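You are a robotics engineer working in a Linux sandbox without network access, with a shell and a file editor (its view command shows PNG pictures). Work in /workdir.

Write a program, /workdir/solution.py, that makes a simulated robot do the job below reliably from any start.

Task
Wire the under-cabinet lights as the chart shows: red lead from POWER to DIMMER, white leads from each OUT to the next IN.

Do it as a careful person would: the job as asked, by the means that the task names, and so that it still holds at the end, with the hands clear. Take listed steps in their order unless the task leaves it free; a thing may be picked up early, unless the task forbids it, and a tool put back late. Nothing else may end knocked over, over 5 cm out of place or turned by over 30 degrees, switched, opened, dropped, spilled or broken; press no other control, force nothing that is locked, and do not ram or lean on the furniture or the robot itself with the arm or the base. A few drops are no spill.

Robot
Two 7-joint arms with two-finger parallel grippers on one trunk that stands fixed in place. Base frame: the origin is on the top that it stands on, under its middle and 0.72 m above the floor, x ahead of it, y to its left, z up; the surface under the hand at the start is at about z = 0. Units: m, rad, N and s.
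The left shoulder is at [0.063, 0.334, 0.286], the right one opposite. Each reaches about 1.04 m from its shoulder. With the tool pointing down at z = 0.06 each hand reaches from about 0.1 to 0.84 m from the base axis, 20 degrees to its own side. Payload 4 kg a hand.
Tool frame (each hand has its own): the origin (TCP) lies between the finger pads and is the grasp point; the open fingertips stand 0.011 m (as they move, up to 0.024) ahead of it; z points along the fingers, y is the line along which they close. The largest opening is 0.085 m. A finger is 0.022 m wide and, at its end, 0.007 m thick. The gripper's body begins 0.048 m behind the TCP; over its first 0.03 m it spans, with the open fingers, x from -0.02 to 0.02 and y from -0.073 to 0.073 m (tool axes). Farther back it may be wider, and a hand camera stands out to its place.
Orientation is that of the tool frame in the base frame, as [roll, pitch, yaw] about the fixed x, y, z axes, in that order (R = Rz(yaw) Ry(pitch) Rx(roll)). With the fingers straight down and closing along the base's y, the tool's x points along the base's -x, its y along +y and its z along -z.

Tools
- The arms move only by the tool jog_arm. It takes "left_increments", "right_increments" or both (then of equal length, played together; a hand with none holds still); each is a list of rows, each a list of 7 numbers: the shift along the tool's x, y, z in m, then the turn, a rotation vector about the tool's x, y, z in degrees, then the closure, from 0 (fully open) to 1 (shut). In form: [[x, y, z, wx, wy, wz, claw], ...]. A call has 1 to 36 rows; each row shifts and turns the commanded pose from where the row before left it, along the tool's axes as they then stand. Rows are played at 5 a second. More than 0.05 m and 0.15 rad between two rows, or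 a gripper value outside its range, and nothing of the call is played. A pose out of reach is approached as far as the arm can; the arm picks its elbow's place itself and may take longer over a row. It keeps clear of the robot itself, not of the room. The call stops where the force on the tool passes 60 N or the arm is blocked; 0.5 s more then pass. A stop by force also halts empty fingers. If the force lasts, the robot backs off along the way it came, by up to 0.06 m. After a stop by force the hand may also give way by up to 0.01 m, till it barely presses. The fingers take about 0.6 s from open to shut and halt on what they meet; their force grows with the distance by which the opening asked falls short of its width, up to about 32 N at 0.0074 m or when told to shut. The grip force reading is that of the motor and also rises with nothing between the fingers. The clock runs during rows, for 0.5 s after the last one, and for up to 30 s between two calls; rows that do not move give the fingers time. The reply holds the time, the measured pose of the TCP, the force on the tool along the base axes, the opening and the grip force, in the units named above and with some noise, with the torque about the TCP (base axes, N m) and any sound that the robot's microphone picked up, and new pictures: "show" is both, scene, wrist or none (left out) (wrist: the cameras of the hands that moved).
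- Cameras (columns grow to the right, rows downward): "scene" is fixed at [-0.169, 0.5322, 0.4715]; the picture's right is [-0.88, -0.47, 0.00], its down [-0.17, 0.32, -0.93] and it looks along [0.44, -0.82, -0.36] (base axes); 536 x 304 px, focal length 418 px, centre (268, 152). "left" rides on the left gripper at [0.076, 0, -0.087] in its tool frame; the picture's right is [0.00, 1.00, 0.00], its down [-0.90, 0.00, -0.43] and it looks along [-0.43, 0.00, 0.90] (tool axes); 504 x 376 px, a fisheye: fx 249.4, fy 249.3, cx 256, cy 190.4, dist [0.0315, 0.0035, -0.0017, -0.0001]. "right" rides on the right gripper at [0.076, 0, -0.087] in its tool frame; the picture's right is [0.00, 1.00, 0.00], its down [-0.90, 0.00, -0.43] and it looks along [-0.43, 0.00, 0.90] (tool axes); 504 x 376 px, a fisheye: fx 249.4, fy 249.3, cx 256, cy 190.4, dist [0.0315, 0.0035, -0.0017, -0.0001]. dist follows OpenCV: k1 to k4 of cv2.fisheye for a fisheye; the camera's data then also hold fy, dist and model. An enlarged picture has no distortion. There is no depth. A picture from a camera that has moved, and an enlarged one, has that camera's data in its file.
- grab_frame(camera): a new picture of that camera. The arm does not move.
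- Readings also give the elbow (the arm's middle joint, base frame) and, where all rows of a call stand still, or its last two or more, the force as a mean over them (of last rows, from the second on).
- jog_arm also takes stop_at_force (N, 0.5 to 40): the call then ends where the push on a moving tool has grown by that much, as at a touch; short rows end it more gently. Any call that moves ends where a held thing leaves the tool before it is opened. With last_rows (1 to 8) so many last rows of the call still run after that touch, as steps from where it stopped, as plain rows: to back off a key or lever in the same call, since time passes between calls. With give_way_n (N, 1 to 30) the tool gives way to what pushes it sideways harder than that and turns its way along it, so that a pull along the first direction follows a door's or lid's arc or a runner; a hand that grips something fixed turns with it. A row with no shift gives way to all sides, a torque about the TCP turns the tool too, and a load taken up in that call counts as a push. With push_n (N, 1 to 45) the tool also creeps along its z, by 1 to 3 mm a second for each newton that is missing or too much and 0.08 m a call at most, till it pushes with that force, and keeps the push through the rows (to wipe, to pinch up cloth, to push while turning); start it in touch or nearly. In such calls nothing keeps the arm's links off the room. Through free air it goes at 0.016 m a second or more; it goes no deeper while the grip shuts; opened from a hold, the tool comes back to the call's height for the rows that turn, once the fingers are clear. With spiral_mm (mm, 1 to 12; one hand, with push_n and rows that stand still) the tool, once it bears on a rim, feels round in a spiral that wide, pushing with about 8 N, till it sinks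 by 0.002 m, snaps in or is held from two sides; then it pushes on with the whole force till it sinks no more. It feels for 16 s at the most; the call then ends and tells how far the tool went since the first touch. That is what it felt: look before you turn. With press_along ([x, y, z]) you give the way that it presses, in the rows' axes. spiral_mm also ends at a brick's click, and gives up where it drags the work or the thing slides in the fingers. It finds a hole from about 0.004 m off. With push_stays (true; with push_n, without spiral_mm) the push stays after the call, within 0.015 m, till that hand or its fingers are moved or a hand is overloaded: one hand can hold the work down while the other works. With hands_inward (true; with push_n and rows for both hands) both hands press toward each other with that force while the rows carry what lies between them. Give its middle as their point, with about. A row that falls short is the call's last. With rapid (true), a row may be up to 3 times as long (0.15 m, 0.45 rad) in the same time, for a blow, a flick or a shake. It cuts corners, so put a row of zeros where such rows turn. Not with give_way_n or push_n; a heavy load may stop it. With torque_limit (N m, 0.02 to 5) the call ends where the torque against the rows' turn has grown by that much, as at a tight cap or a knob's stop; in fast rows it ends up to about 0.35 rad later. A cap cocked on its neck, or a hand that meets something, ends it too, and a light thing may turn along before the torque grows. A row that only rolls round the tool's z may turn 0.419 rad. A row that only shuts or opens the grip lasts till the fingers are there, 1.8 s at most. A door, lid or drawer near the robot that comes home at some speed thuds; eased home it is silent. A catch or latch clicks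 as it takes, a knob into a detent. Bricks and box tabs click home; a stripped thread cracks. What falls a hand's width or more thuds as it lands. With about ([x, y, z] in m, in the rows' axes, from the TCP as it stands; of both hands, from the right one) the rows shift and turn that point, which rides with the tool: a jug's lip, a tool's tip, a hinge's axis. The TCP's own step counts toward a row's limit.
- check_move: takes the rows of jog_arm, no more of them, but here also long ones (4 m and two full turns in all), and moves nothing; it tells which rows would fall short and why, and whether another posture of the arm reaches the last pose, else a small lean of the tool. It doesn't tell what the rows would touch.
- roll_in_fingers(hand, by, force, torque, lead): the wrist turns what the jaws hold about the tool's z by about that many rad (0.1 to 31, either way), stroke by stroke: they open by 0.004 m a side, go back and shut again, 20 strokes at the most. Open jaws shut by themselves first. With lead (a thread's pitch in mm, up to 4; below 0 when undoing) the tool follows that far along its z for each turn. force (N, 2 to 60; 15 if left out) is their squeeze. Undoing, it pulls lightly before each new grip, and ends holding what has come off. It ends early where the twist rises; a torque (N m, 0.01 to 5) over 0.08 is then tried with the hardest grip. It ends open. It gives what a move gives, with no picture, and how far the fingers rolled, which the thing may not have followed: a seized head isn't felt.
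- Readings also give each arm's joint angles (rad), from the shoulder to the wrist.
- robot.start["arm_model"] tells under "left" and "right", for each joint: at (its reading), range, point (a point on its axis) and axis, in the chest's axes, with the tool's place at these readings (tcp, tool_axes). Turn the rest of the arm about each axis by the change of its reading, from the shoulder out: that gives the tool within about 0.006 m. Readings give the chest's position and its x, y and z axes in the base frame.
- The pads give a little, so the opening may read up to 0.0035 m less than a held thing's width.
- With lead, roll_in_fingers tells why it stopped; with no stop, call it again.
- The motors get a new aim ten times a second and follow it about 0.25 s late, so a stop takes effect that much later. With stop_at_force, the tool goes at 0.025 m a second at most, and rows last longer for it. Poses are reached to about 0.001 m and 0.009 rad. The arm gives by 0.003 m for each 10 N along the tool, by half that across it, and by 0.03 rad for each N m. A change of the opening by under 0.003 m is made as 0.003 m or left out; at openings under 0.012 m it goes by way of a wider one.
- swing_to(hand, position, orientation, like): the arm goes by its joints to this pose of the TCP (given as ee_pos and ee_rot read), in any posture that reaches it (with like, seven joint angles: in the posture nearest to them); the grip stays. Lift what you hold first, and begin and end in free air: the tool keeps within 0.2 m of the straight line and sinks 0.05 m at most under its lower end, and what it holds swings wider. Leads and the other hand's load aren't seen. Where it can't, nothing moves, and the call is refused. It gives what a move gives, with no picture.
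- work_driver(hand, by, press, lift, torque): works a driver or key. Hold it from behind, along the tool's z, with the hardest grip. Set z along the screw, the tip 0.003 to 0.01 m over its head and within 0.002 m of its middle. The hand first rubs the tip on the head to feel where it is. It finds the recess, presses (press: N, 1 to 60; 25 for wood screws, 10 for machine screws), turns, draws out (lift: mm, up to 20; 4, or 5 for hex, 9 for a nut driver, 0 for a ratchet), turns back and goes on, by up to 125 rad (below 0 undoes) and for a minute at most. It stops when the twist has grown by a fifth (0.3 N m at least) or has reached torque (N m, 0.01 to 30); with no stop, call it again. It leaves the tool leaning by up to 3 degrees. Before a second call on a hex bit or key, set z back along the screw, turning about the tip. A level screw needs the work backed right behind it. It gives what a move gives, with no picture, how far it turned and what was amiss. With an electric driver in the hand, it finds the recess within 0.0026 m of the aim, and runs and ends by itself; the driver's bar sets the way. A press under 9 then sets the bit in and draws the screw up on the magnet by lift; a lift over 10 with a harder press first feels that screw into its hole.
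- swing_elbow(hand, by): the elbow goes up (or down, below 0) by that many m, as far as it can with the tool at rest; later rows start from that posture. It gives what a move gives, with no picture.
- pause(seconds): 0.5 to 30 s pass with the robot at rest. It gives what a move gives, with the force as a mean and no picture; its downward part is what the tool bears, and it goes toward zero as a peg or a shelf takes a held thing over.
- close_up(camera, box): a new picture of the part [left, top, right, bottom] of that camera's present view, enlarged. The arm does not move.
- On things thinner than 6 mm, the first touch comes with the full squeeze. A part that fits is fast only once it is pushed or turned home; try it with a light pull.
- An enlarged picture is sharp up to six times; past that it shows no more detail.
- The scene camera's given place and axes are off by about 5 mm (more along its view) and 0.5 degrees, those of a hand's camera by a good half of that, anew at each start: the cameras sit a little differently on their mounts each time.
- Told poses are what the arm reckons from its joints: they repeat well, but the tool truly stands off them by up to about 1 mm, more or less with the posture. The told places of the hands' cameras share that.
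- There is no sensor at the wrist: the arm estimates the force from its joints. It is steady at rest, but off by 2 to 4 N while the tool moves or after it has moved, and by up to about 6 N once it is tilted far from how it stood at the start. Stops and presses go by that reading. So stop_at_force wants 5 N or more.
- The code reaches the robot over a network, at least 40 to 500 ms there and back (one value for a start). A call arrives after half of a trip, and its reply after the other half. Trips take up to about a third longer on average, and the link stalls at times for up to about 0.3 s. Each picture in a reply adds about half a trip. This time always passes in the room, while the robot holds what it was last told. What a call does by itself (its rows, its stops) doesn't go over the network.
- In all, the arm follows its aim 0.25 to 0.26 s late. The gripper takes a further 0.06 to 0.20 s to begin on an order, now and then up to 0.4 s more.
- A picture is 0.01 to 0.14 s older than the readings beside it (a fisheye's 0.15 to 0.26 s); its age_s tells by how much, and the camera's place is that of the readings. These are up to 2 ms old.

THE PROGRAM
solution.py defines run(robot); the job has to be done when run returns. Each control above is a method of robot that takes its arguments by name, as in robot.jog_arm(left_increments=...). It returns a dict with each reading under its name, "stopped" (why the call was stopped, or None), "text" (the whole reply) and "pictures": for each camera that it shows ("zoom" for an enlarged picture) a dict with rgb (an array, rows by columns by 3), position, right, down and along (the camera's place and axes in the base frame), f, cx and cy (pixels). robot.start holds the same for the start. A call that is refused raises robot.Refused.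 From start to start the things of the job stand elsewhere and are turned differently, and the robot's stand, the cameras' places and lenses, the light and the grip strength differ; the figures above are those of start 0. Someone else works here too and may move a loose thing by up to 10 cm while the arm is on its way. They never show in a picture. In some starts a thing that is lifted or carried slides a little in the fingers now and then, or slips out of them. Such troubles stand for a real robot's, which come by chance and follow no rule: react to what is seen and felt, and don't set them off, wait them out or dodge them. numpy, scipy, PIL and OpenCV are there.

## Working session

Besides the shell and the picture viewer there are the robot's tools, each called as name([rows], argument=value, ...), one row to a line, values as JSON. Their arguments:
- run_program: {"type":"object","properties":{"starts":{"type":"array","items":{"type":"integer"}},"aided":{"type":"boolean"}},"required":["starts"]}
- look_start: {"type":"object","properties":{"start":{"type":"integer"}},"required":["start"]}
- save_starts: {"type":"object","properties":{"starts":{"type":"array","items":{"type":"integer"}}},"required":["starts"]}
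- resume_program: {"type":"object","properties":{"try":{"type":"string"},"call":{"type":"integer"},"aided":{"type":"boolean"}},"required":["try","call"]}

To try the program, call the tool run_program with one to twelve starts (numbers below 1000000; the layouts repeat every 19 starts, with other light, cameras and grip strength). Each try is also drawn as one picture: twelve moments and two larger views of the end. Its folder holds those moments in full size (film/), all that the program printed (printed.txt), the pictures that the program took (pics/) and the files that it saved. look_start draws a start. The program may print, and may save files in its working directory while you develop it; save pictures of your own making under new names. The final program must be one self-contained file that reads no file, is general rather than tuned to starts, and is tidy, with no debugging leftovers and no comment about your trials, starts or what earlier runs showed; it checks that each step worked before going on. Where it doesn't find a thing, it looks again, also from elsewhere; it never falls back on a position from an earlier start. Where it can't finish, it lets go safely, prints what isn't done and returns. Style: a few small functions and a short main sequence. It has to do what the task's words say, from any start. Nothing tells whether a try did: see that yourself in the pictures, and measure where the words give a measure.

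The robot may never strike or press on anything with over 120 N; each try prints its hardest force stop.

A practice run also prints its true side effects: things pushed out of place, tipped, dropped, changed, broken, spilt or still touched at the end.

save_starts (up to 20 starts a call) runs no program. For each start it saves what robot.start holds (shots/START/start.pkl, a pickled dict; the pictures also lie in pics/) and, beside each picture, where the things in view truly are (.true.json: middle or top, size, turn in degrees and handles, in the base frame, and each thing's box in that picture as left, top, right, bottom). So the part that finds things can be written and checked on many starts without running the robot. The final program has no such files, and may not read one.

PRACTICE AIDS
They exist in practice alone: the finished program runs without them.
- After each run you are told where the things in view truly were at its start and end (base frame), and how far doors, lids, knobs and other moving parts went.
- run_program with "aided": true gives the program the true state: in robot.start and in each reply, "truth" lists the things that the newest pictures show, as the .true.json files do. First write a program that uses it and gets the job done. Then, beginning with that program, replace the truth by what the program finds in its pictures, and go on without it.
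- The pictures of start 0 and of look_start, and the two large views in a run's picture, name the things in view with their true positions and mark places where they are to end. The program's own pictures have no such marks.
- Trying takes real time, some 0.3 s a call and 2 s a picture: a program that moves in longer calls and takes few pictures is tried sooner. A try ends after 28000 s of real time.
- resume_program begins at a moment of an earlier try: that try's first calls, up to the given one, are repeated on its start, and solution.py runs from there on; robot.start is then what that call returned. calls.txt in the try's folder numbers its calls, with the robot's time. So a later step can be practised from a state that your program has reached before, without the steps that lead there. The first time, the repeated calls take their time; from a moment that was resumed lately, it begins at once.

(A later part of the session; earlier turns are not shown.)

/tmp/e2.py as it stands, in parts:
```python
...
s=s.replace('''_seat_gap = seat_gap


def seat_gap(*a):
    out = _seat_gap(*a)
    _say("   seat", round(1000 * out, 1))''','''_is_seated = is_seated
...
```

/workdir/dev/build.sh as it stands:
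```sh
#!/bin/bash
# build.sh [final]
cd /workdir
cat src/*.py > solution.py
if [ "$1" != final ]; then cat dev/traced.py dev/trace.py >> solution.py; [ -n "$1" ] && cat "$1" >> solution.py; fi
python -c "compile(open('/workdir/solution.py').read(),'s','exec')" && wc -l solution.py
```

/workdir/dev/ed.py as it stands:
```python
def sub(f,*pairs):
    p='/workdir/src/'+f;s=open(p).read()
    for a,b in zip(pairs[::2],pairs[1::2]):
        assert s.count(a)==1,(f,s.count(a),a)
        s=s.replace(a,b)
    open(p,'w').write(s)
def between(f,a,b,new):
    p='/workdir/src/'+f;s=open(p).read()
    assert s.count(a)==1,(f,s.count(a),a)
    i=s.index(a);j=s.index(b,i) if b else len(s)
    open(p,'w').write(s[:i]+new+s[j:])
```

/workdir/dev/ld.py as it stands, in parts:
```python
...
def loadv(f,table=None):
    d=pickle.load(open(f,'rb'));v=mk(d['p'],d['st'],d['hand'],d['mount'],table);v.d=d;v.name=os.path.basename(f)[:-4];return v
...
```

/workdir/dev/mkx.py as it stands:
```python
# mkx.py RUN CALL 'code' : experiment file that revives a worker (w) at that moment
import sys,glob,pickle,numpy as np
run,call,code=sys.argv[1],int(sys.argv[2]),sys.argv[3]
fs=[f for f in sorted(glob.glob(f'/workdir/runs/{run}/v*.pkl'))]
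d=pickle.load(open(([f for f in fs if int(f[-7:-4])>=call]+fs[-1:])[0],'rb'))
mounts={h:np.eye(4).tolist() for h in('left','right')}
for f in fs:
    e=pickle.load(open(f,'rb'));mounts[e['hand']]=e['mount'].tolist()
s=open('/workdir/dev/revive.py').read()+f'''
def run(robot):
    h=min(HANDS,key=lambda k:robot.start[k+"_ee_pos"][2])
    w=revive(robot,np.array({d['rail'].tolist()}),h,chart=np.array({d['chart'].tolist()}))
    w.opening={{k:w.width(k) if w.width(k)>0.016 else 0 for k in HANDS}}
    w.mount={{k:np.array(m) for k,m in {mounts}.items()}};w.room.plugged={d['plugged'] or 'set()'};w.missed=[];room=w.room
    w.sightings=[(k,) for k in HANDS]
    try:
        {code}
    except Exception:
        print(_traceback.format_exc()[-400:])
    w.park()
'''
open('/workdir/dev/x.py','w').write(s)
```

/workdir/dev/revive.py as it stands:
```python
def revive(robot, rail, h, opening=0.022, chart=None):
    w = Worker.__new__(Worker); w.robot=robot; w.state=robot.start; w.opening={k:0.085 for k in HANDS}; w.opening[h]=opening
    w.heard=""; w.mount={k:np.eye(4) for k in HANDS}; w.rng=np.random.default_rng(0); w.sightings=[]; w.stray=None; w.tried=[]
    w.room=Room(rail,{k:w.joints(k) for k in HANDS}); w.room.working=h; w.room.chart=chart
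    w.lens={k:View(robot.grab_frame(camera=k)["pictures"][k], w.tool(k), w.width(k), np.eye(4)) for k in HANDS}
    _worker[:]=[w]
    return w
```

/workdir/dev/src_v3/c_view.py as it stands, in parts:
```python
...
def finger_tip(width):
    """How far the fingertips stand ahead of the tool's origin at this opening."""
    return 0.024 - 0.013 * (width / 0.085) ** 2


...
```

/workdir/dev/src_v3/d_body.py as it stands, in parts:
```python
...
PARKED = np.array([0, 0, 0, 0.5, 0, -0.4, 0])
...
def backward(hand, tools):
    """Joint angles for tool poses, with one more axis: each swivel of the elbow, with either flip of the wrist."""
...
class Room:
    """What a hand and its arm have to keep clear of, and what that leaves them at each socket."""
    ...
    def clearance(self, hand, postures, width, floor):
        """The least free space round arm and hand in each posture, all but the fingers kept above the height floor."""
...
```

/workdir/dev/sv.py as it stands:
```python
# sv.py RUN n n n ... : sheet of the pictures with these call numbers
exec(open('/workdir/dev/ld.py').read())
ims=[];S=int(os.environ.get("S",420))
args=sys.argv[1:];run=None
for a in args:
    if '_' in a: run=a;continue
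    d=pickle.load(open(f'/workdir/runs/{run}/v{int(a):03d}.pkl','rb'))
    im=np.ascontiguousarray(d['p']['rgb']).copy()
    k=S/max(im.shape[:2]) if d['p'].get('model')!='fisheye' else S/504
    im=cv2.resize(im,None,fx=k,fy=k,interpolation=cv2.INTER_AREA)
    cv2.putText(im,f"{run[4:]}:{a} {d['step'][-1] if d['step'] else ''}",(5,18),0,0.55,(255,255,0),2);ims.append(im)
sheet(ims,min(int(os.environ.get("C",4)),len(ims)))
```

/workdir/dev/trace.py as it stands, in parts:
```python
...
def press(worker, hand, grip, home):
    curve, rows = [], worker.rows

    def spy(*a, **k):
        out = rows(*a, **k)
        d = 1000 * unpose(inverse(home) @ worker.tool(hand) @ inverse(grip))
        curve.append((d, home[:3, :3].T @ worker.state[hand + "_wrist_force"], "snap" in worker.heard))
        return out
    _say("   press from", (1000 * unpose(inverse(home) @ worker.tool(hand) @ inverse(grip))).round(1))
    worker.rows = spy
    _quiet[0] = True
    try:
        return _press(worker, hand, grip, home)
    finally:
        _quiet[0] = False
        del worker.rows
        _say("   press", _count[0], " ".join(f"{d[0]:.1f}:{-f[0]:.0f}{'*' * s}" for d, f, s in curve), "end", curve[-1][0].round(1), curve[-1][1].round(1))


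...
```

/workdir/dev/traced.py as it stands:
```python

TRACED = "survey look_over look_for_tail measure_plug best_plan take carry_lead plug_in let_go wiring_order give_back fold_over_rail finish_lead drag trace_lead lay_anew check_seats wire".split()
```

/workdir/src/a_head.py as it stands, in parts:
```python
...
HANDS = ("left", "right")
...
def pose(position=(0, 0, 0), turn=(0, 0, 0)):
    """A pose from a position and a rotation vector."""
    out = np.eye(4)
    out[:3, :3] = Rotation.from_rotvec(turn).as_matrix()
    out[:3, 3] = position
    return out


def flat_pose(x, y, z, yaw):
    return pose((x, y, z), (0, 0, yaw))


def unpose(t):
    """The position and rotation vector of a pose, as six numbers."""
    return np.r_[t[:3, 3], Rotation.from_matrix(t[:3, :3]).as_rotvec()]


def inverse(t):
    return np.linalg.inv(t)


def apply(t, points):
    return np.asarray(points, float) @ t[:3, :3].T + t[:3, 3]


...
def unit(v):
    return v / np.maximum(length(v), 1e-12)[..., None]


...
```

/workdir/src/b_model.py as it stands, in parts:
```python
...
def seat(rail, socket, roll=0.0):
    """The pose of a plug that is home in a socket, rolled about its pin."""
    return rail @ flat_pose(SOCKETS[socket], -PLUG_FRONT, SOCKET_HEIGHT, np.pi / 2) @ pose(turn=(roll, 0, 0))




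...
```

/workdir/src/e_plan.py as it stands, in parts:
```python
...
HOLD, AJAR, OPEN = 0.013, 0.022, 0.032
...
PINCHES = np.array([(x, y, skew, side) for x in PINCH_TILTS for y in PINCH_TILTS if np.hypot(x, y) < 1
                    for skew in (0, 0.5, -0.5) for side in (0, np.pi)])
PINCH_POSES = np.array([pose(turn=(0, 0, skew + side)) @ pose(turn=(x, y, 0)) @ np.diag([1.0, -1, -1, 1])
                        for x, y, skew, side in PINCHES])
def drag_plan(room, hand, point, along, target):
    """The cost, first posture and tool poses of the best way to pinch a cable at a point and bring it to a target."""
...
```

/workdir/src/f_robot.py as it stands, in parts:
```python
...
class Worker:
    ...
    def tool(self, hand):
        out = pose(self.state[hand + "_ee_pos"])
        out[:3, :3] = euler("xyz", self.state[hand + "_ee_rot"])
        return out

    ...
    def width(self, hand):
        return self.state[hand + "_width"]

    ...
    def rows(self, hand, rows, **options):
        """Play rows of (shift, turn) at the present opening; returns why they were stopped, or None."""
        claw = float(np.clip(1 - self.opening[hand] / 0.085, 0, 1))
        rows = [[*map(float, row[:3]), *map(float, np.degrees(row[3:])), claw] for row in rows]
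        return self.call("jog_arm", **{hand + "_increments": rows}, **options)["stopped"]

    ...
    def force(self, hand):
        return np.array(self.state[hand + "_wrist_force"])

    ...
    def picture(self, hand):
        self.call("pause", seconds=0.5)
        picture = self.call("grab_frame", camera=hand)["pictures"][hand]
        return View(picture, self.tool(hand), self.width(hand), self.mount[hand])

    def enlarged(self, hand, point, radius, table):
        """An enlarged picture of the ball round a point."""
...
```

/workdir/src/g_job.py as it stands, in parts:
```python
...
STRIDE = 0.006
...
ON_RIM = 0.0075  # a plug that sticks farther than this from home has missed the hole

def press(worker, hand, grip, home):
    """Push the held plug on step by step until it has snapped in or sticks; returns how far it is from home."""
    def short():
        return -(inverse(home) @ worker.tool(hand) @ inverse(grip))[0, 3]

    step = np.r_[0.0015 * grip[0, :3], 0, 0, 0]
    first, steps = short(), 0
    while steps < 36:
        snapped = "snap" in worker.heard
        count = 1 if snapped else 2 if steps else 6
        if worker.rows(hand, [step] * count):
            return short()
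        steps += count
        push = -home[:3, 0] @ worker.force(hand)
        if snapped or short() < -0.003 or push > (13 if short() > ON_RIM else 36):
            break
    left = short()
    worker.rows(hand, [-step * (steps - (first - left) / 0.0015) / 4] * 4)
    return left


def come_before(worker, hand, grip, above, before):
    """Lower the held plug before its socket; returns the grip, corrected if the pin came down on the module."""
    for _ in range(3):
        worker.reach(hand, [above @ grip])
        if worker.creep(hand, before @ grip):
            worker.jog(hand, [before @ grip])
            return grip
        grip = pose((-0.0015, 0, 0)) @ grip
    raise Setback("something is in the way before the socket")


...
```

View /workdir/dev/s.png

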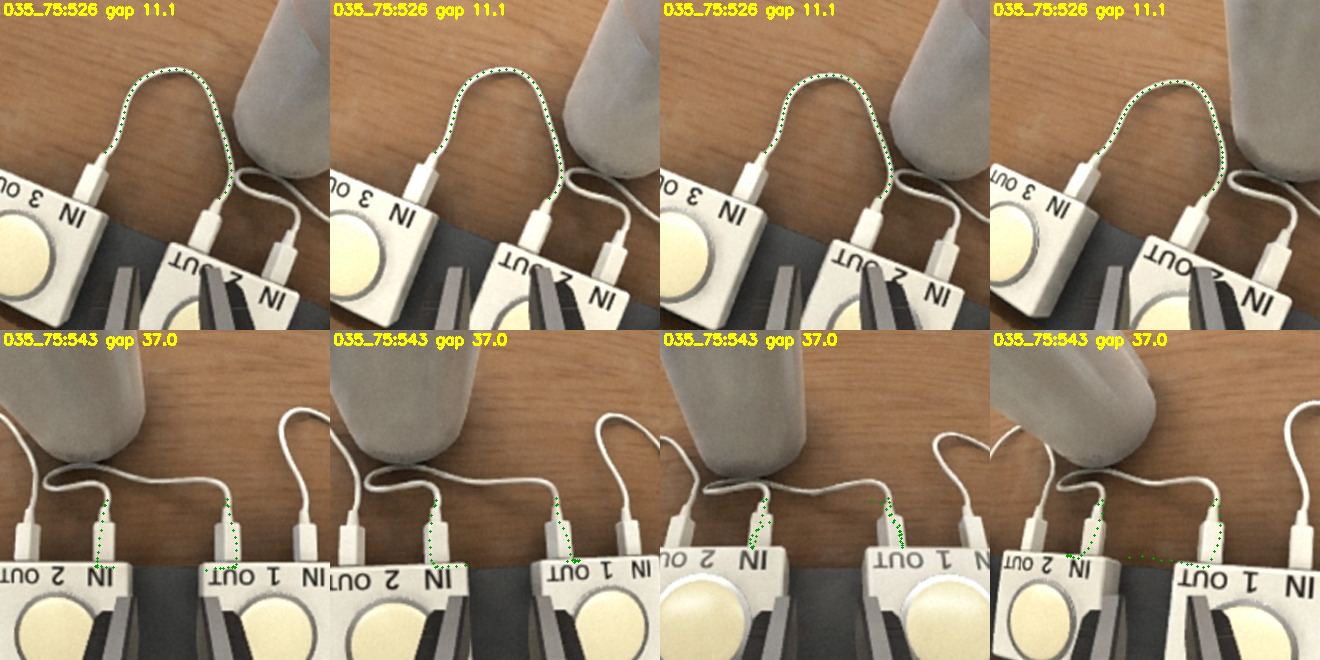

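```bash
cd /workdir && grep "   line" runs/035_start59/log.txt | sed -n '2,3p' | cut -c1-240; grep -n -B12 "seat 0" runs/035_start59/log.txt | grep "close_up\|seat\|fit" | cut -c1-100 | tail -22; grep -B8 -A12 "press [0-9].*" runs/035_start78/log.txt | awk '/>> plug_in.*1 OUT/{f=1} f' | head -16 | cut -c1-260; ls runs/035_start59/ | grep -v "^v\|^line"; f=$(grep "   line" runs/035_start59/log.txt | sed -n '2p' | awk '{print $2}'); C=4 S=330 python dev/sl.py 035_start59:$f; cp dev/s.png dev/s2.png; C=4 S=330 python dev/sv.py 035_start59 $(grep -B10 "seat 0" runs/035_start59/log.txt | grep close_up | awk '{print $1}') 035_start78 $(awk '/did not snap/{f=1} f' runs/035_start78/log.txt | grep "grab_frame" | head -2 | awk '{print $1}'); python -c "
import cv2,numpy as np
cv2.imwrite('/workdir/dev/s.png',np.vstack([cv2.imread('/workdir/dev/s2.png'),cv2.imread('/workdir/dev/s.png')]))"
```

```text
   line 220 ('1 OUT', '2 IN') gap 9.0 at 33 misfit 0.25 [[168, -52, 27], [194, -42, 33], [223, -36, 39], [253, -37, 42], [278, -49, 39], [280, -72, 26], [254, -63, 27], [243, -37, 25]]
   line 240 ('1 OUT', '2 IN') gap 8.3 at 32 misfit 0.24 [[169, -50, 30], [197, -42, 30], [225, -36, 39], [254, -37, 42], [279, -51, 38], [277, -75, 24], [252, -62, 26], [243, -37, 25]]
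376-   fit plug 0.27 [0.4, 1.3, 0.1, -83.1, -0.5, 7.8] z 25.1 pitch 0.2
377-   seat 1
378-250 close_up left
379-   fit plug 0.6 [-1.4, 0.6, 0.0, 339.5, -1.5, -20.8] z 25.5 pitch 0.1
380-   fit plug 0.6 [-1.3, 0.8, -0.0, -36.0, -1.4, -22.3] z 25.8 pitch 0.4
381-   fit plug 0.57 [-1.2, 1.0, -0.1, -129.0, -3.5, -26.4] z 26.2 pitch 0.9
382-   fit plug 0.57 [-1.4, 0.5, 0.1, -499.0, 2.1, -19.4] z 25.4 pitch -0.6
383-   fit plug 0.66 [2.2, 0.7, -0.1, 341.7, -1.8, -22.4] z 25.4 pitch 0.1
384-   fit plug 0.67 [2.5, 0.7, -0.1, -30.8, -1.8, -25.0] z 25.7 pitch 0.4
385-   fit plug 0.76 [2.9, 0.8, -0.2, -131.1, -4.7, -25.0] z 26.0 pitch 0.8
386-   fit plug 0.74 [2.7, 0.6, -0.0, -501.7, 1.8, -20.3] z 25.3 pitch -0.6
387:   seat 0
392-256 close_up left
393-   fit plug 0.56 [0.7, 0.0, 0.0, 408.9, -2.5, -14.8] z 25.6 pitch 0.0
394-   fit plug 0.56 [0.7, 0.0, 0.0, 63.1, -2.2, -17.4] z 25.5 pitch 0.3
395-   fit plug 0.57 [0.8, -0.0, 0.0, -136.7, -2.8, -17.9] z 25.5 pitch 0.6
396-   fit plug 0.57 [0.7, -0.1, 0.0, -468.9, 2.4, -15.2] z 25.6 pitch -0.4
397-   fit plug 0.77 [2.4, 0.1, -0.0, 444.5, -1.2, -21.8] z 25.5 pitch 0.2
398-   fit plug 0.76 [2.3, 0.1, -0.1, 118.5, -2.3, -23.5] z 25.5 pitch 0.5
399-   fit plug 0.76 [2.3, 0.1, -0.0, -144.6, -4.8, -24.8] z 25.6 pitch 0.7
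400-   fit plug 0.77 [2.3, 0.1, -0.0, -500.3, 3.5, -21.5] z 25.5 pitch -0.6
401:   seat 0
>> plug_in [6.7 right 1 OUT side1 lean38 roll0 gap0.004 plug(u0.3918 v-0.2120 z0.0066 h-32 p-0)]
178 t356 jog r 3 {} [0.1311, -0.2757, 0.0671] [0.24, 0.64, -0.03, 2.44, -0.14, 0.73, -0.04] [2.0, -0.1, 0.1] 0.0133 
179 t358 jog r 5 {'stop_at_force': 10} [0.131, -0.2754, 0.0453] [0.24, 0.71, -0.04, 2.44, -0.14, 0.64, -0.04] [-0.5, 0.2, -0.9] 0.013 
180 t359 jog r 1 {} [0.1318, -0.2743, 0.0462] [0.24, 0.71, -0.04, 2.44, -0.15, 0.64, -0.04] [-0.1, -0.3, -0.3] 0.013 
   press from [-12.4   0.5  -0.   -2.5  -2.   -3.4]
   press 190 -8.7:6 -8.0:9 -7.2:12 -6.7:16 -6.5:20 -6.1:26 -5.8:29 -5.8:32 -5.7:37 -5.5:-1 end [-5.5 -0.1  0.1 -4.1 -5.  -4.2] [ 1.2 -1.5  2.4]
191 t374 jog r 3 {} [0.1383, -0.2744, 0.0461] [0.23, 0.7, -0.04, 2.44, -0.14, 0.65, -0.04] [11.4, -4.2, 3.0] 0.013 
!! plug_in the plug did not snap in
>> give_back [6.7 right 1 OUT side1 lean38 roll0 gap0.004 plug(u0.3918 v-0.2120 z0.0066 h-32 p-0)]
192 t375 jog r 4 {} [0.1463, -0.2727, 0.1008] [0.23, 0.54, -0.03, 2.37, -0.12, 0.91, -0.06] [-0.1, 0.0, -1.0] 0.0 stopped in row 4 (right hand): the held thing left the tool; the commanded pose is now the measured one
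193 t378 swing r [0.1838, -0.3442, 0.0975] [-0.35, 0.57, -0.02, 2.3, -0.1, 0.95, -0.05] dq 0.01 [0.5, -0.6, -0.5] 0.0 
194 t380 swing r [0.1648, -0.432, 0.0937] [-0.93, 0.6, -0.01, 2.22, -0.08, 0.99, -0.04] dq 0.03 [1.6, -0.9, 0.4] 0.0 
195 t383 swing r [0.0861, -0.4962, 0.0897] [-1.51, 0.63, -0.01, 2.15, -0.06, 1.03, -0.03] dq 0.0 [-0.1, -0.1, 1.2] 0.0 
196 t386 swing r [-0.0262, -0.4997, 0.086] [-2.09, 0.66, -0.0, 2.08, -0.04, 1.07, -0.02] dq 0.04 [0.4, -1.1, 1.6] 0.0 
197 t389 jog r 13 {'stop_at_force': 10} [-0.0395, -0.5213, 0.03] [-2.03, 0.82, 0.04, 2.01, -0.03, 0.97, 0.03] [0.7, -1.1, 0.9] 0.0 
<< give_back None cpu 0.0
calls.txt
film
film.png
log.txt
pics
printed.txt
solution.py
```

View /workdir/dev/s.png

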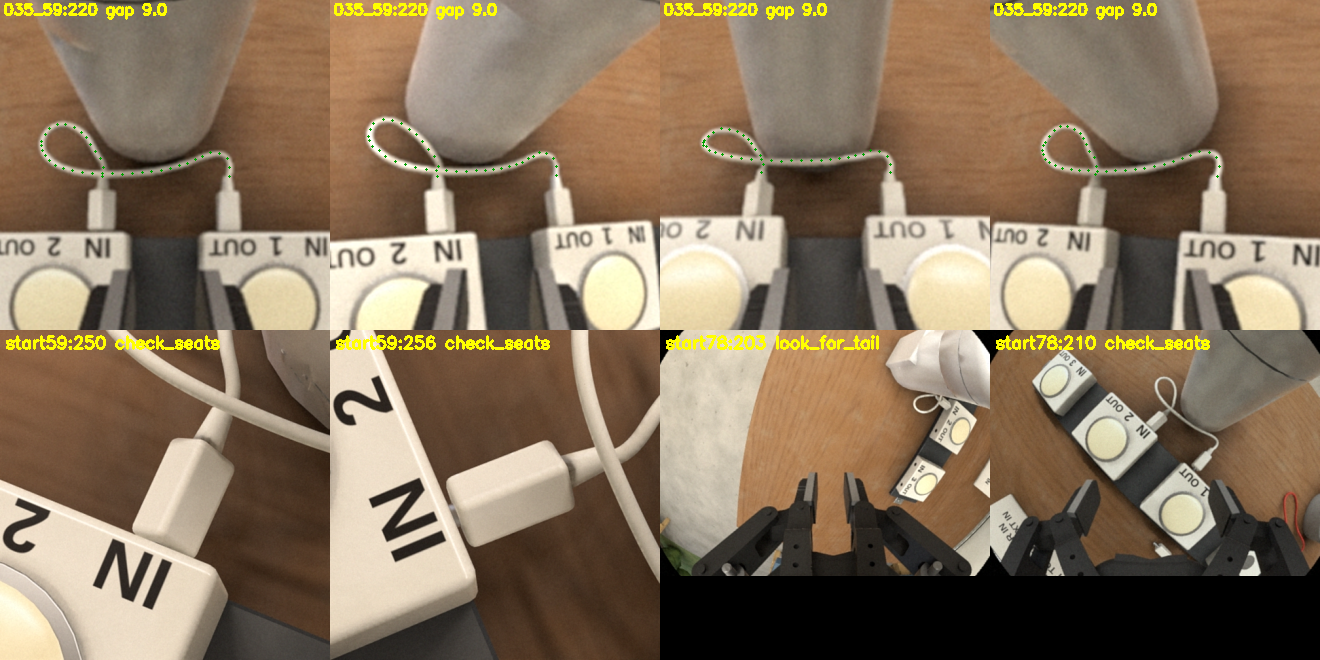

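```bash
cd /workdir && grep -n "adjust" runs/035_start59/log.txt | cut -c1-140 | sed -n '3,6p'; grep -n "^250 " runs/035_start59/log.txt; grep -h "   press [0-9]" runs/035_start{59,78,75,26}/log.txt | cut -c10- | sed 's/ end.*//' | awk 'NF>6' | cut -c1-150; grep "^17[89] \|^18[01] " runs/035_start78/calls.txt; cat > /tmp/code.txt <<'EOF'
h="right"; home=seat(room.rail,"1 OUT"); wide=w.picture(h); w.enlarged(h,apply(home,(-0.008,0,0)),0.03,wide.table)
        grip=inverse(home@pose((-0.0124,0.0005,0)))@w.tool(h)
        for k in range(9):
            w.rows(h,[np.r_[0.0015*grip[0,:3],0,0,0]]*2); R=home[:3,:3].T; print((1000*unpose(inverse(home)@w.tool(h)@inverse(grip))).round(1),(R@w.force(h)).round(1),(R@w.state[h+"_torque"]).round(2),w.width(h),w.heard)
        w.enlarged(h,apply(home,(-0.008,0,0)),0.03,wide.table); room.working=None
EOF
python dev/mkx.py 035_start78 179 "$(cat /tmp/code.txt)" && dev/build.sh dev/x.py
```

```text
35:   adjust [ 0.1411 -0.1115  0.0001] -85.52 [[0.0, -0.0, -0.0, -0.0, -0.0, -0.0], [-5.4, -1.4, 7.5, -2.8, -0.1, -0.0]] resid [[0.2, -0.2, 
417:   adjust [ 0.1411 -0.1115  0.0002] -85.48 [[-2.5, -0.5, 5.7, 5.0, -1.3, 0.6], [-5.4, -1.4, 7.3, -2.8, -0.1, -0.7]] resid [[0.2, 0.7, 1.
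421:   adjust [ 0.1409 -0.1113  0.0002] -85.48 [[-2.6, -1.1, 5.7, 4.7, -1.5, 0.6], [-5.4, -1.5, 7.4, -2.7, -0.1, -0.8]] resid [[-0.2, -0.0, 
425:   adjust [ 0.1407 -0.1114  0.0003] -85.43 [[-2.9, -1.4, 5.8, 2.7, -1.3, -0.7], [-5.5, -1.4, 7.3, -2.6, -0.1, -1.6]] resid [[-0.3, -0.1,
378:250 close_up left
71 -6.5:8 -6.2:13 -4.6:16 -3.8:24 -3.4:29 0.1:26* 0.2:29* 0.1:1*
109 -7.3:8 -6.2:12 -5.3:16 -4.3:20 -1.2:19* -0.2:19* -0.1:3*
162 -4.7:16 -4.0:21 -2.2:29 -1.7:36 -1.1:45 -0.9:2*
197 -7.0:6 -6.6:10 -5.0:14 -4.5:17 -3.7:20 0.1:17* 0.1:21* 0.1:2*
300 -7.0:7 -6.6:8 -5.6:11 -5.0:13 -4.5:16 -3.9:19 -0.0:19* -0.0:21* -0.1:3*
347 -6.4:8 -5.5:13 -4.4:17 -3.7:24 -0.1:21* -0.0:27* -0.1:2*
402 -6.0:7 -4.4:11 -2.9:14 0.4:14* 0.4:16* 0.4:2*
433 -6.3:6 -4.6:11 -3.9:16 -1.8:17 0.5:19* 0.5:23* 0.5:2*
65 -7.4:6 -6.3:10 -5.4:14 -0.9:13* -1.0:18* -1.0:4*
101 -7.4:6 -5.9:9 -4.4:10 -1.5:11* -1.5:15* -1.5:1*
190 -8.7:6 -8.0:9 -7.2:12 -6.7:16 -6.5:20 -6.1:26 -5.8:29 -5.8:32 -5.7:37 -5.5:-1
327 -6.5:9 -5.2:13 -2.2:14 -0.3:18* -0.3:22* -0.3:2*
377 -8.8:5 -7.4:8 -7.1:10 -6.3:13 -5.7:15 -1.6:15* -1.6:17* -1.6:0*
81 -7.2:5 -5.9:9 -5.5:11 -3.2:13 -1.0:15* -1.0:18* -0.9:3*
120 -8.0:6 -6.9:10 -6.1:14 -5.1:19 -1.6:17* -1.6:18* -1.6:-2*
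273 -8.7:9 -7.2:11 -6.8:13 -5.8:19 -2.0:18* -2.0:20* -2.1:0*
399 -9.0:2 -8.4:4 -8.0:8 -6.9:9 -6.5:11 -6.5:13 -5.7:16 -5.3:18 -1.1:18* -1.1:19* -1.0:-1*
450 -6.9:2 -5.7:5 -4.2:7 -1.1:7* -0.7:9* -0.8:-0*
482 -7.0:3 -6.0:5 -4.9:7 -1.3:8* -0.9:10* -1.0:1*
77 -6.8:8 -6.3:10 -5.2:13 -1.7:13* -1.2:15* -1.2:3*
178 -7.5:3 -6.4:6 -5.8:8 -5.2:10 -2.8:10 -0.6:12* -0.6:13* -0.7:2*
208 -7.2:4 -6.0:6 -5.6:7 -4.8:10 -4.1:12 -0.4:13* 0.1:14* 0.1:1*
248 -7.6:5 -6.4:7 -5.8:9 -5.0:11 -4.2:13 -0.4:13* -0.4:15* -0.5:1*
282 -6.7:5 -5.7:8 -4.7:10 -1.5:9* -0.2:10* -0.3:2*
321 -6.9:6 -5.6:8 -4.6:11 -3.9:13 0.0:13* 0.2:16* 0.1:4*
351 -7.7:6 -6.9:9 -5.9:11 -5.0:16 -1.4:15* -0.9:17* -0.8:4*
178 355.6 s jog_arm
179 357.5 s jog_arm
180 358.6 s jog_arm
181 360.7 s jog_arm
1693 solution.py
```

resume_program(try="035_start78", call=180)

```text
start 78: the program ran to its end; ended at 374 s after 15 calls; force stops 0; side effects: undercab white3 lead b is still touched; picture: runs/036_start78/film.png
truly, at the start (base frame, m): red lead middle [0.3, -0.405, 0.003]; red plug middle [0.299, -0.273, 0.007], turned -30.0 degrees; red plug middle [0.302, -0.536, 0.007], turned -14.0 degrees; white lead middle [0.264, -0.07, 0.003]; white plug middle [0.264, 0.062, 0.007], turned -22.0 degrees; white plug middle [0.264, -0.202, 0.007], turned -39.0 degrees; white lead middle [0.325, -0.038, 0.003]; white plug middle [0.33, 0.094, 0.007], turned -24.0 degrees; white plug middle [0.32, -0.17, 0.007], turned -41.0 degrees; white lead middle [0.347, -0.442, 0.003]; white plug middle [0.351, -0.31, 0.007], turned -23.0 degrees; white plug middle [0.344, -0.573, 0.007], turned -40.0 degrees; wiring chart middle [0.508, -0.227, 0.133], turned -83.0 degrees
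truly, at the end (base frame, m): red lead middle [0.062, -0.067, 0.011]; red plug middle [0.118, 0.0, 0.024], turned -174.0 degrees; white plug middle [0.264, -0.202, 0.007], turned -39.0 degrees; white plug middle [0.32, -0.17, 0.007], turned -41.0 degrees; white lead middle [0.11, -0.347, 0.031]; white plug middle [0.146, -0.355, 0.025], turned 92.0 degrees; white plug middle [0.137, -0.275, 0.027], turned 5.0 degrees; wiring chart middle [0.508, -0.227, 0.133], turned -83.0 degrees
[-10.1  -0.1  -0.1  -3.2   2.   -1.6] [-1.6 -2.8 -0.7] [ 0.04  0.11 -0.13] 0.013 
[-9.6 -0.1  0.2 -2.4  7.  -2.2] [-3.8 -2.8 -1.1] [ 0.    0.13 -0.06] 0.013 
[-8.4 -0.3  0.5 -2.4 12.  -0.2] [-7.8 -2.6 -2. ] [ 0.04  0.04 -0.13] 0.013 
[-7.4 -0.2  0.5 -3.2 17.   0.5] [-10.1  -1.5  -0.6] [-0.08  0.21 -0.06] 0.013 
[-7.1 -0.5  0.5 -3.2 25.   2.5] [-13.5  -1.1  -1.1] [-0.02  0.31 -0.07] 0.013 
[-6.4 -0.3  0.9 -1.6 30.   1.2] [-16.2  -0.6  -3. ] [-0.04  0.5  -0.05] 0.013 
[-6.1 -0.3  1.  -1.7 37.   3.3] [-20.3  -0.1  -4.4] [-0.02  0.6  -0.11] 0.013 
[-5.8 -0.5  1.  -1.7 45.   4.3] [-25.7   0.9  -5.7] [ 0.12  0.67 -0.17] 0.013 
[-5.5 -0.5  1.1 -0.2 49.   3. ] [-28.4   1.7  -3.8] [ 0.12  0.7  -0.14] 0.013
```

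```bash
cd /workdir && ls runs/036_start78/v*; C=3 S=400 python dev/sv.py 036_start78 $(ls runs/036_start78/v* | sed 's/.*\/v//; s/.pkl//' | tail -3)
```

```text
runs/036_start78/v002.pkl
runs/036_start78/v003.pkl
runs/036_start78/v013.pkl
```

View /workdir/dev/s.png

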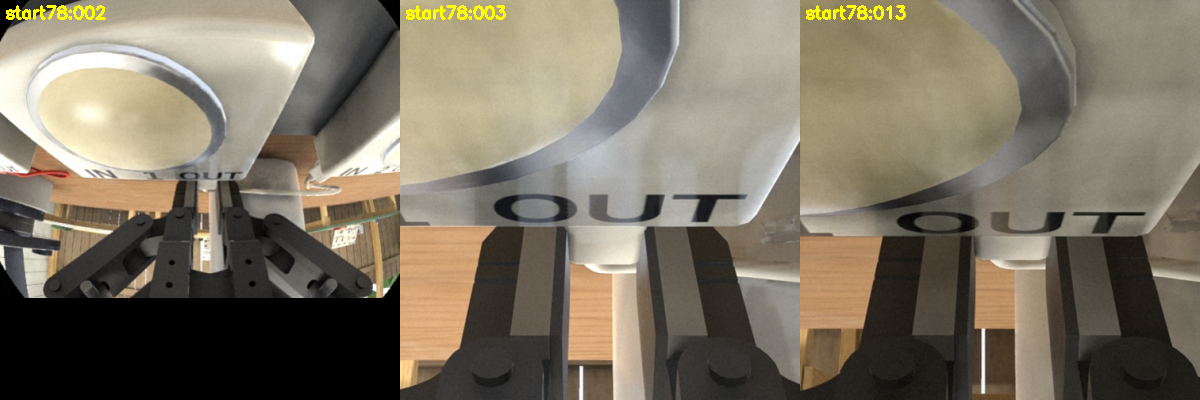

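```bash
cd /workdir && cat > /tmp/e3.py <<'EOF'
exec(open('/workdir/dev/ed.py').read())
between('g_job.py','def press(','def come_before(','''def press(worker, hand, grip, home):
    """Push the held plug on step by step until it has snapped in or sticks; returns how far it is from home.

    The arm gives under the push, so each step also turns back what the plug has tilted, and the last ones ease off.
    """
    def nudge(change, count):
        return worker.rows(hand, [unpose(inverse(grip) @ pose(*np.split(change / count, 2)) @ grip)] * count)

    start, asked, moved = worker.tool(hand) @ inverse(grip), np.zeros(6), np.zeros(6)
    for k in range(16):
        snapped = "snap" in worker.heard
        count = 1 if snapped else 2 if k else 6
        change = np.r_[0.0015 * count, 0, 0, -moved[3:]]
        stopped = nudge(change, count)
        plug = worker.tool(hand) @ inverse(grip)
        asked, moved, short = asked + change, unpose(inverse(start) @ plug), -(inverse(home) @ plug)[0, 3]
        if stopped:
            return short
        if snapped or short < -0.003 or -home[:3, 0] @ worker.force(hand) > (13 if short > ON_RIM else 38):
            break
    nudge(np.r_[moved[0], np.zeros(5)] - asked, 4)
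    return short


''')
p='/workdir/dev/trace.py';s=open(p).read()
s=s.replace('''f"{d[0]:.1f}:{-f[0]:.0f}{'*' * s}" for d, f, s in curve)''','''f"{d[0]:.1f}:{-f[0]:.0f}{'*' * s}" for d, f, s in curve), "pitch", [int(d[4]) for d, _, _ in curve]''');open(p,'w').write(s)
EOF
python /tmp/e3.py; cat > /tmp/code.txt <<'EOF'
h="right"; home=seat(room.rail,"1 OUT")
        grip=inverse(home@pose((-0.0124,0.0005,0)))@w.tool(h)
        press(w,h,grip,home); room.working=None; print(open("log.txt").read()[-400:])
EOF
python dev/mkx.py 035_start78 179 "$(cat /tmp/code.txt)" && dev/build.sh dev/x.py
```

```text
1694 solution.py
```

resume_program(try="035_start78", call=180)

```text
start 78: the program ran to its end; ended at 372 s after 11 calls; force stops 0; side effects: undercab white3 lead b is still touched; picture: runs/037_start78/film.png
truly, at the start (base frame, m): red lead middle [0.3, -0.405, 0.003]; red plug middle [0.299, -0.273, 0.007], turned -30.0 degrees; red plug middle [0.302, -0.536, 0.007], turned -14.0 degrees; white lead middle [0.264, -0.07, 0.003]; white plug middle [0.264, 0.062, 0.007], turned -22.0 degrees; white plug middle [0.264, -0.202, 0.007], turned -39.0 degrees; white lead middle [0.325, -0.038, 0.003]; white plug middle [0.33, 0.094, 0.007], turned -24.0 degrees; white plug middle [0.32, -0.17, 0.007], turned -41.0 degrees; white lead middle [0.347, -0.442, 0.003]; white plug middle [0.351, -0.31, 0.007], turned -23.0 degrees; white plug middle [0.344, -0.573, 0.007], turned -40.0 degrees; wiring chart middle [0.508, -0.227, 0.133], turned -83.0 degrees
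truly, at the end (base frame, m): red lead middle [0.062, -0.067, 0.011]; red plug middle [0.125, -0.086, 0.025], turned 25.0 degrees; red plug middle [0.118, 0.0, 0.024], turned -174.0 degrees; white plug middle [0.264, -0.202, 0.007], turned -39.0 degrees; white plug middle [0.32, -0.17, 0.007], turned -41.0 degrees; white lead middle [0.112, -0.347, 0.03]; white plug middle [0.146, -0.355, 0.025], turned 92.0 degrees; white plug middle [0.141, -0.274, 0.026], turned 9.0 degrees; wiring chart middle [0.508, -0.227, 0.133], turned -83.0 degrees
   press from [-12.4   0.5   0.   -0.    0.    0. ]
   press 9 -8.6:6 -7.4:10 -7.0:14 -6.4:16 -5.7:20 -5.2:24 -1.5:22* -1.4:24* -1.5:1* pitch [11, 9, 8, 5, 4, 5, -4, -4, 2] end [-1.5 -0.5  0.2 -3.2  2.  -1.6] [-0.9 -4.5 -0.2]
```

```bash
cd /workdir && cat > dev/t35.py <<'EOF'
exec(open('/workdir/dev/ld.py').read())
line,col,so=pickle.load(open('/workdir/runs/035_start59/line220.pkl','rb'))
v=loadv('/workdir/runs/035_start59/v220.pkl')
room=Room(v.d['rail'],{h:PARKED for h in HANDS});room.chart=v.d['chart'];room.working='right'
along = STRIDE * np.arange(len(line))
leg, tails = np.minimum(along, along[::-1]), np.where((along < along[::-1])[:, None], line[0], line[-1])
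over = (line[0] + line[-1]) / 2 + 0.077 * room.rail[:3, 1]
slope = np.arcsin(0.04 / np.maximum(leg - 0.016, 0.055))[:, None]
targets = tails + (leg[:, None] - 0.016) * (np.cos(slope) * unit(over - tails) + np.sin(slope) * (0, 0, 1))
t=unit(np.gradient(line,axis=0))
for k in range(9,32,3):
    print(k,(1000*apply(inverse(room.rail),[line[k],targets[k]])).round().tolist(),[[round(float(drag_plan(room,h,line[k],t[k],g)[0]),1) for g in (targets[k],targets[k]+(0,0,0.012),line[k]+(0,0,0.001))] for h in HANDS])
EOF
python dev/t35.py
```

```text
9 [[200.0, -40.0, 35.0], [174.0, -14.0, 53.0]] [[inf, inf, inf], [inf, inf, inf]]
12 [[217.0, -37.0, 38.0], [180.0, -3.0, 65.0]] [[inf, inf, inf], [inf, inf, inf]]
15 [[235.0, -36.0, 40.0], [191.0, 18.0, 65.0]] [[inf, inf, inf], [inf, inf, inf]]
18 [[253.0, -37.0, 42.0], [201.0, 36.0, 65.0]] [[inf, inf, inf], [inf, inf, inf]]
21 [[270.0, -41.0, 42.0], [208.0, 30.0, 65.0]] [[inf, inf, inf], [inf, inf, inf]]
24 [[281.0, -53.0, 36.0], [217.0, 11.0, 65.0]] [[inf, inf, inf], [inf, inf, inf]]
27 [[283.0, -66.0, 28.0], [227.0, -7.0, 62.0]] [[inf, inf, inf], [inf, inf, inf]]
30 [[269.0, -73.0, 27.0], [233.0, -18.0, 49.0]] [[inf, inf, inf], [inf, inf, inf]]
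```

```bash
cd /workdir && cat >> dev/t35.py <<'EOF'
print(apply(inverse(room.rail),(0.0643,-0.3326,0)))
for k in (7,18,21,24,27):
  o=[]
  for dep,wd in ((0.014,AJAR),(0.004,AJAR),(0.004,0.014)):
    tools = flat_pose(*line[k], np.arctan2(t[k][1], t[k][0])) @ PINCH_POSES
    tools[:, :3, 3] += (dep - finger_tip(0)) * tools[:, :3, 2]
    for h in HANDS:
        c=room.clearance(h,backward(h,tools),wd,0.033);i=np.unravel_index(c.argmax(),c.shape);o.append(f"{h[0]}{c.max()*1e3:.1f}{PINCHES[i[0]].round(2).tolist()}")
  print(k,*o)
EOF
python dev/t35.py | tail -6
```

```text
[ 0.2145 -0.0938 -0.0001]
7 l-19.1[0.0, 0.6, -0.5, 3.14] r-19.3[-0.35, -0.85, 0.0, 0.0] l-15.1[0.85, 0.0, 0.0, 3.14] r-15.1[-0.85, 0.0, 0.0, 0.0] l-12.7[-0.85, 0.0, 0.0, 0.0] r-12.7[0.85, 0.0, 0.0, 3.14]
18 l-8.9[-0.6, 0.0, 0.5, 0.0] r-7.1[0.6, 0.6, 0.5, 0.0] l-5.7[0.85, 0.0, 0.5, 3.14] r-2.5[0.6, -0.6, 0.5, 3.14] l-3.0[-0.6, -0.6, -0.5, 0.0] r-1.8[0.35, -0.85, 0.5, 3.14]
21 l-3.9[-0.35, -0.85, -0.5, 0.0] r-1.4[0.6, 0.6, 0.5, 0.0] l-0.0[-0.35, -0.85, -0.5, 0.0] r3.5[0.6, -0.6, 0.5, 3.14] l3.4[-0.35, -0.85, -0.5, 0.0] r4.8[-0.6, -0.6, -0.5, 0.0]
24 l-5.3[0.35, -0.85, -0.5, 0.0] r-0.1[-0.6, 0.0, 0.0, 0.0] l0.1[0.35, -0.85, -0.5, 0.0] r4.4[-0.6, -0.6, -0.5, 0.0] l0.5[0.35, -0.85, -0.5, 0.0] r7.3[0.6, 0.0, 0.0, 3.14]
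27 l-3.8[-0.6, 0.35, -0.5, 3.14] r0.1[-0.35, -0.6, -0.5, 0.0] l1.2[-0.6, 0.35, -0.5, 3.14] r4.2[0.0, -0.85, -0.5, 0.0] l1.2[-0.6, 0.35, -0.5, 3.14] r4.5[0.0, -0.85, -0.5, 0.0]
```

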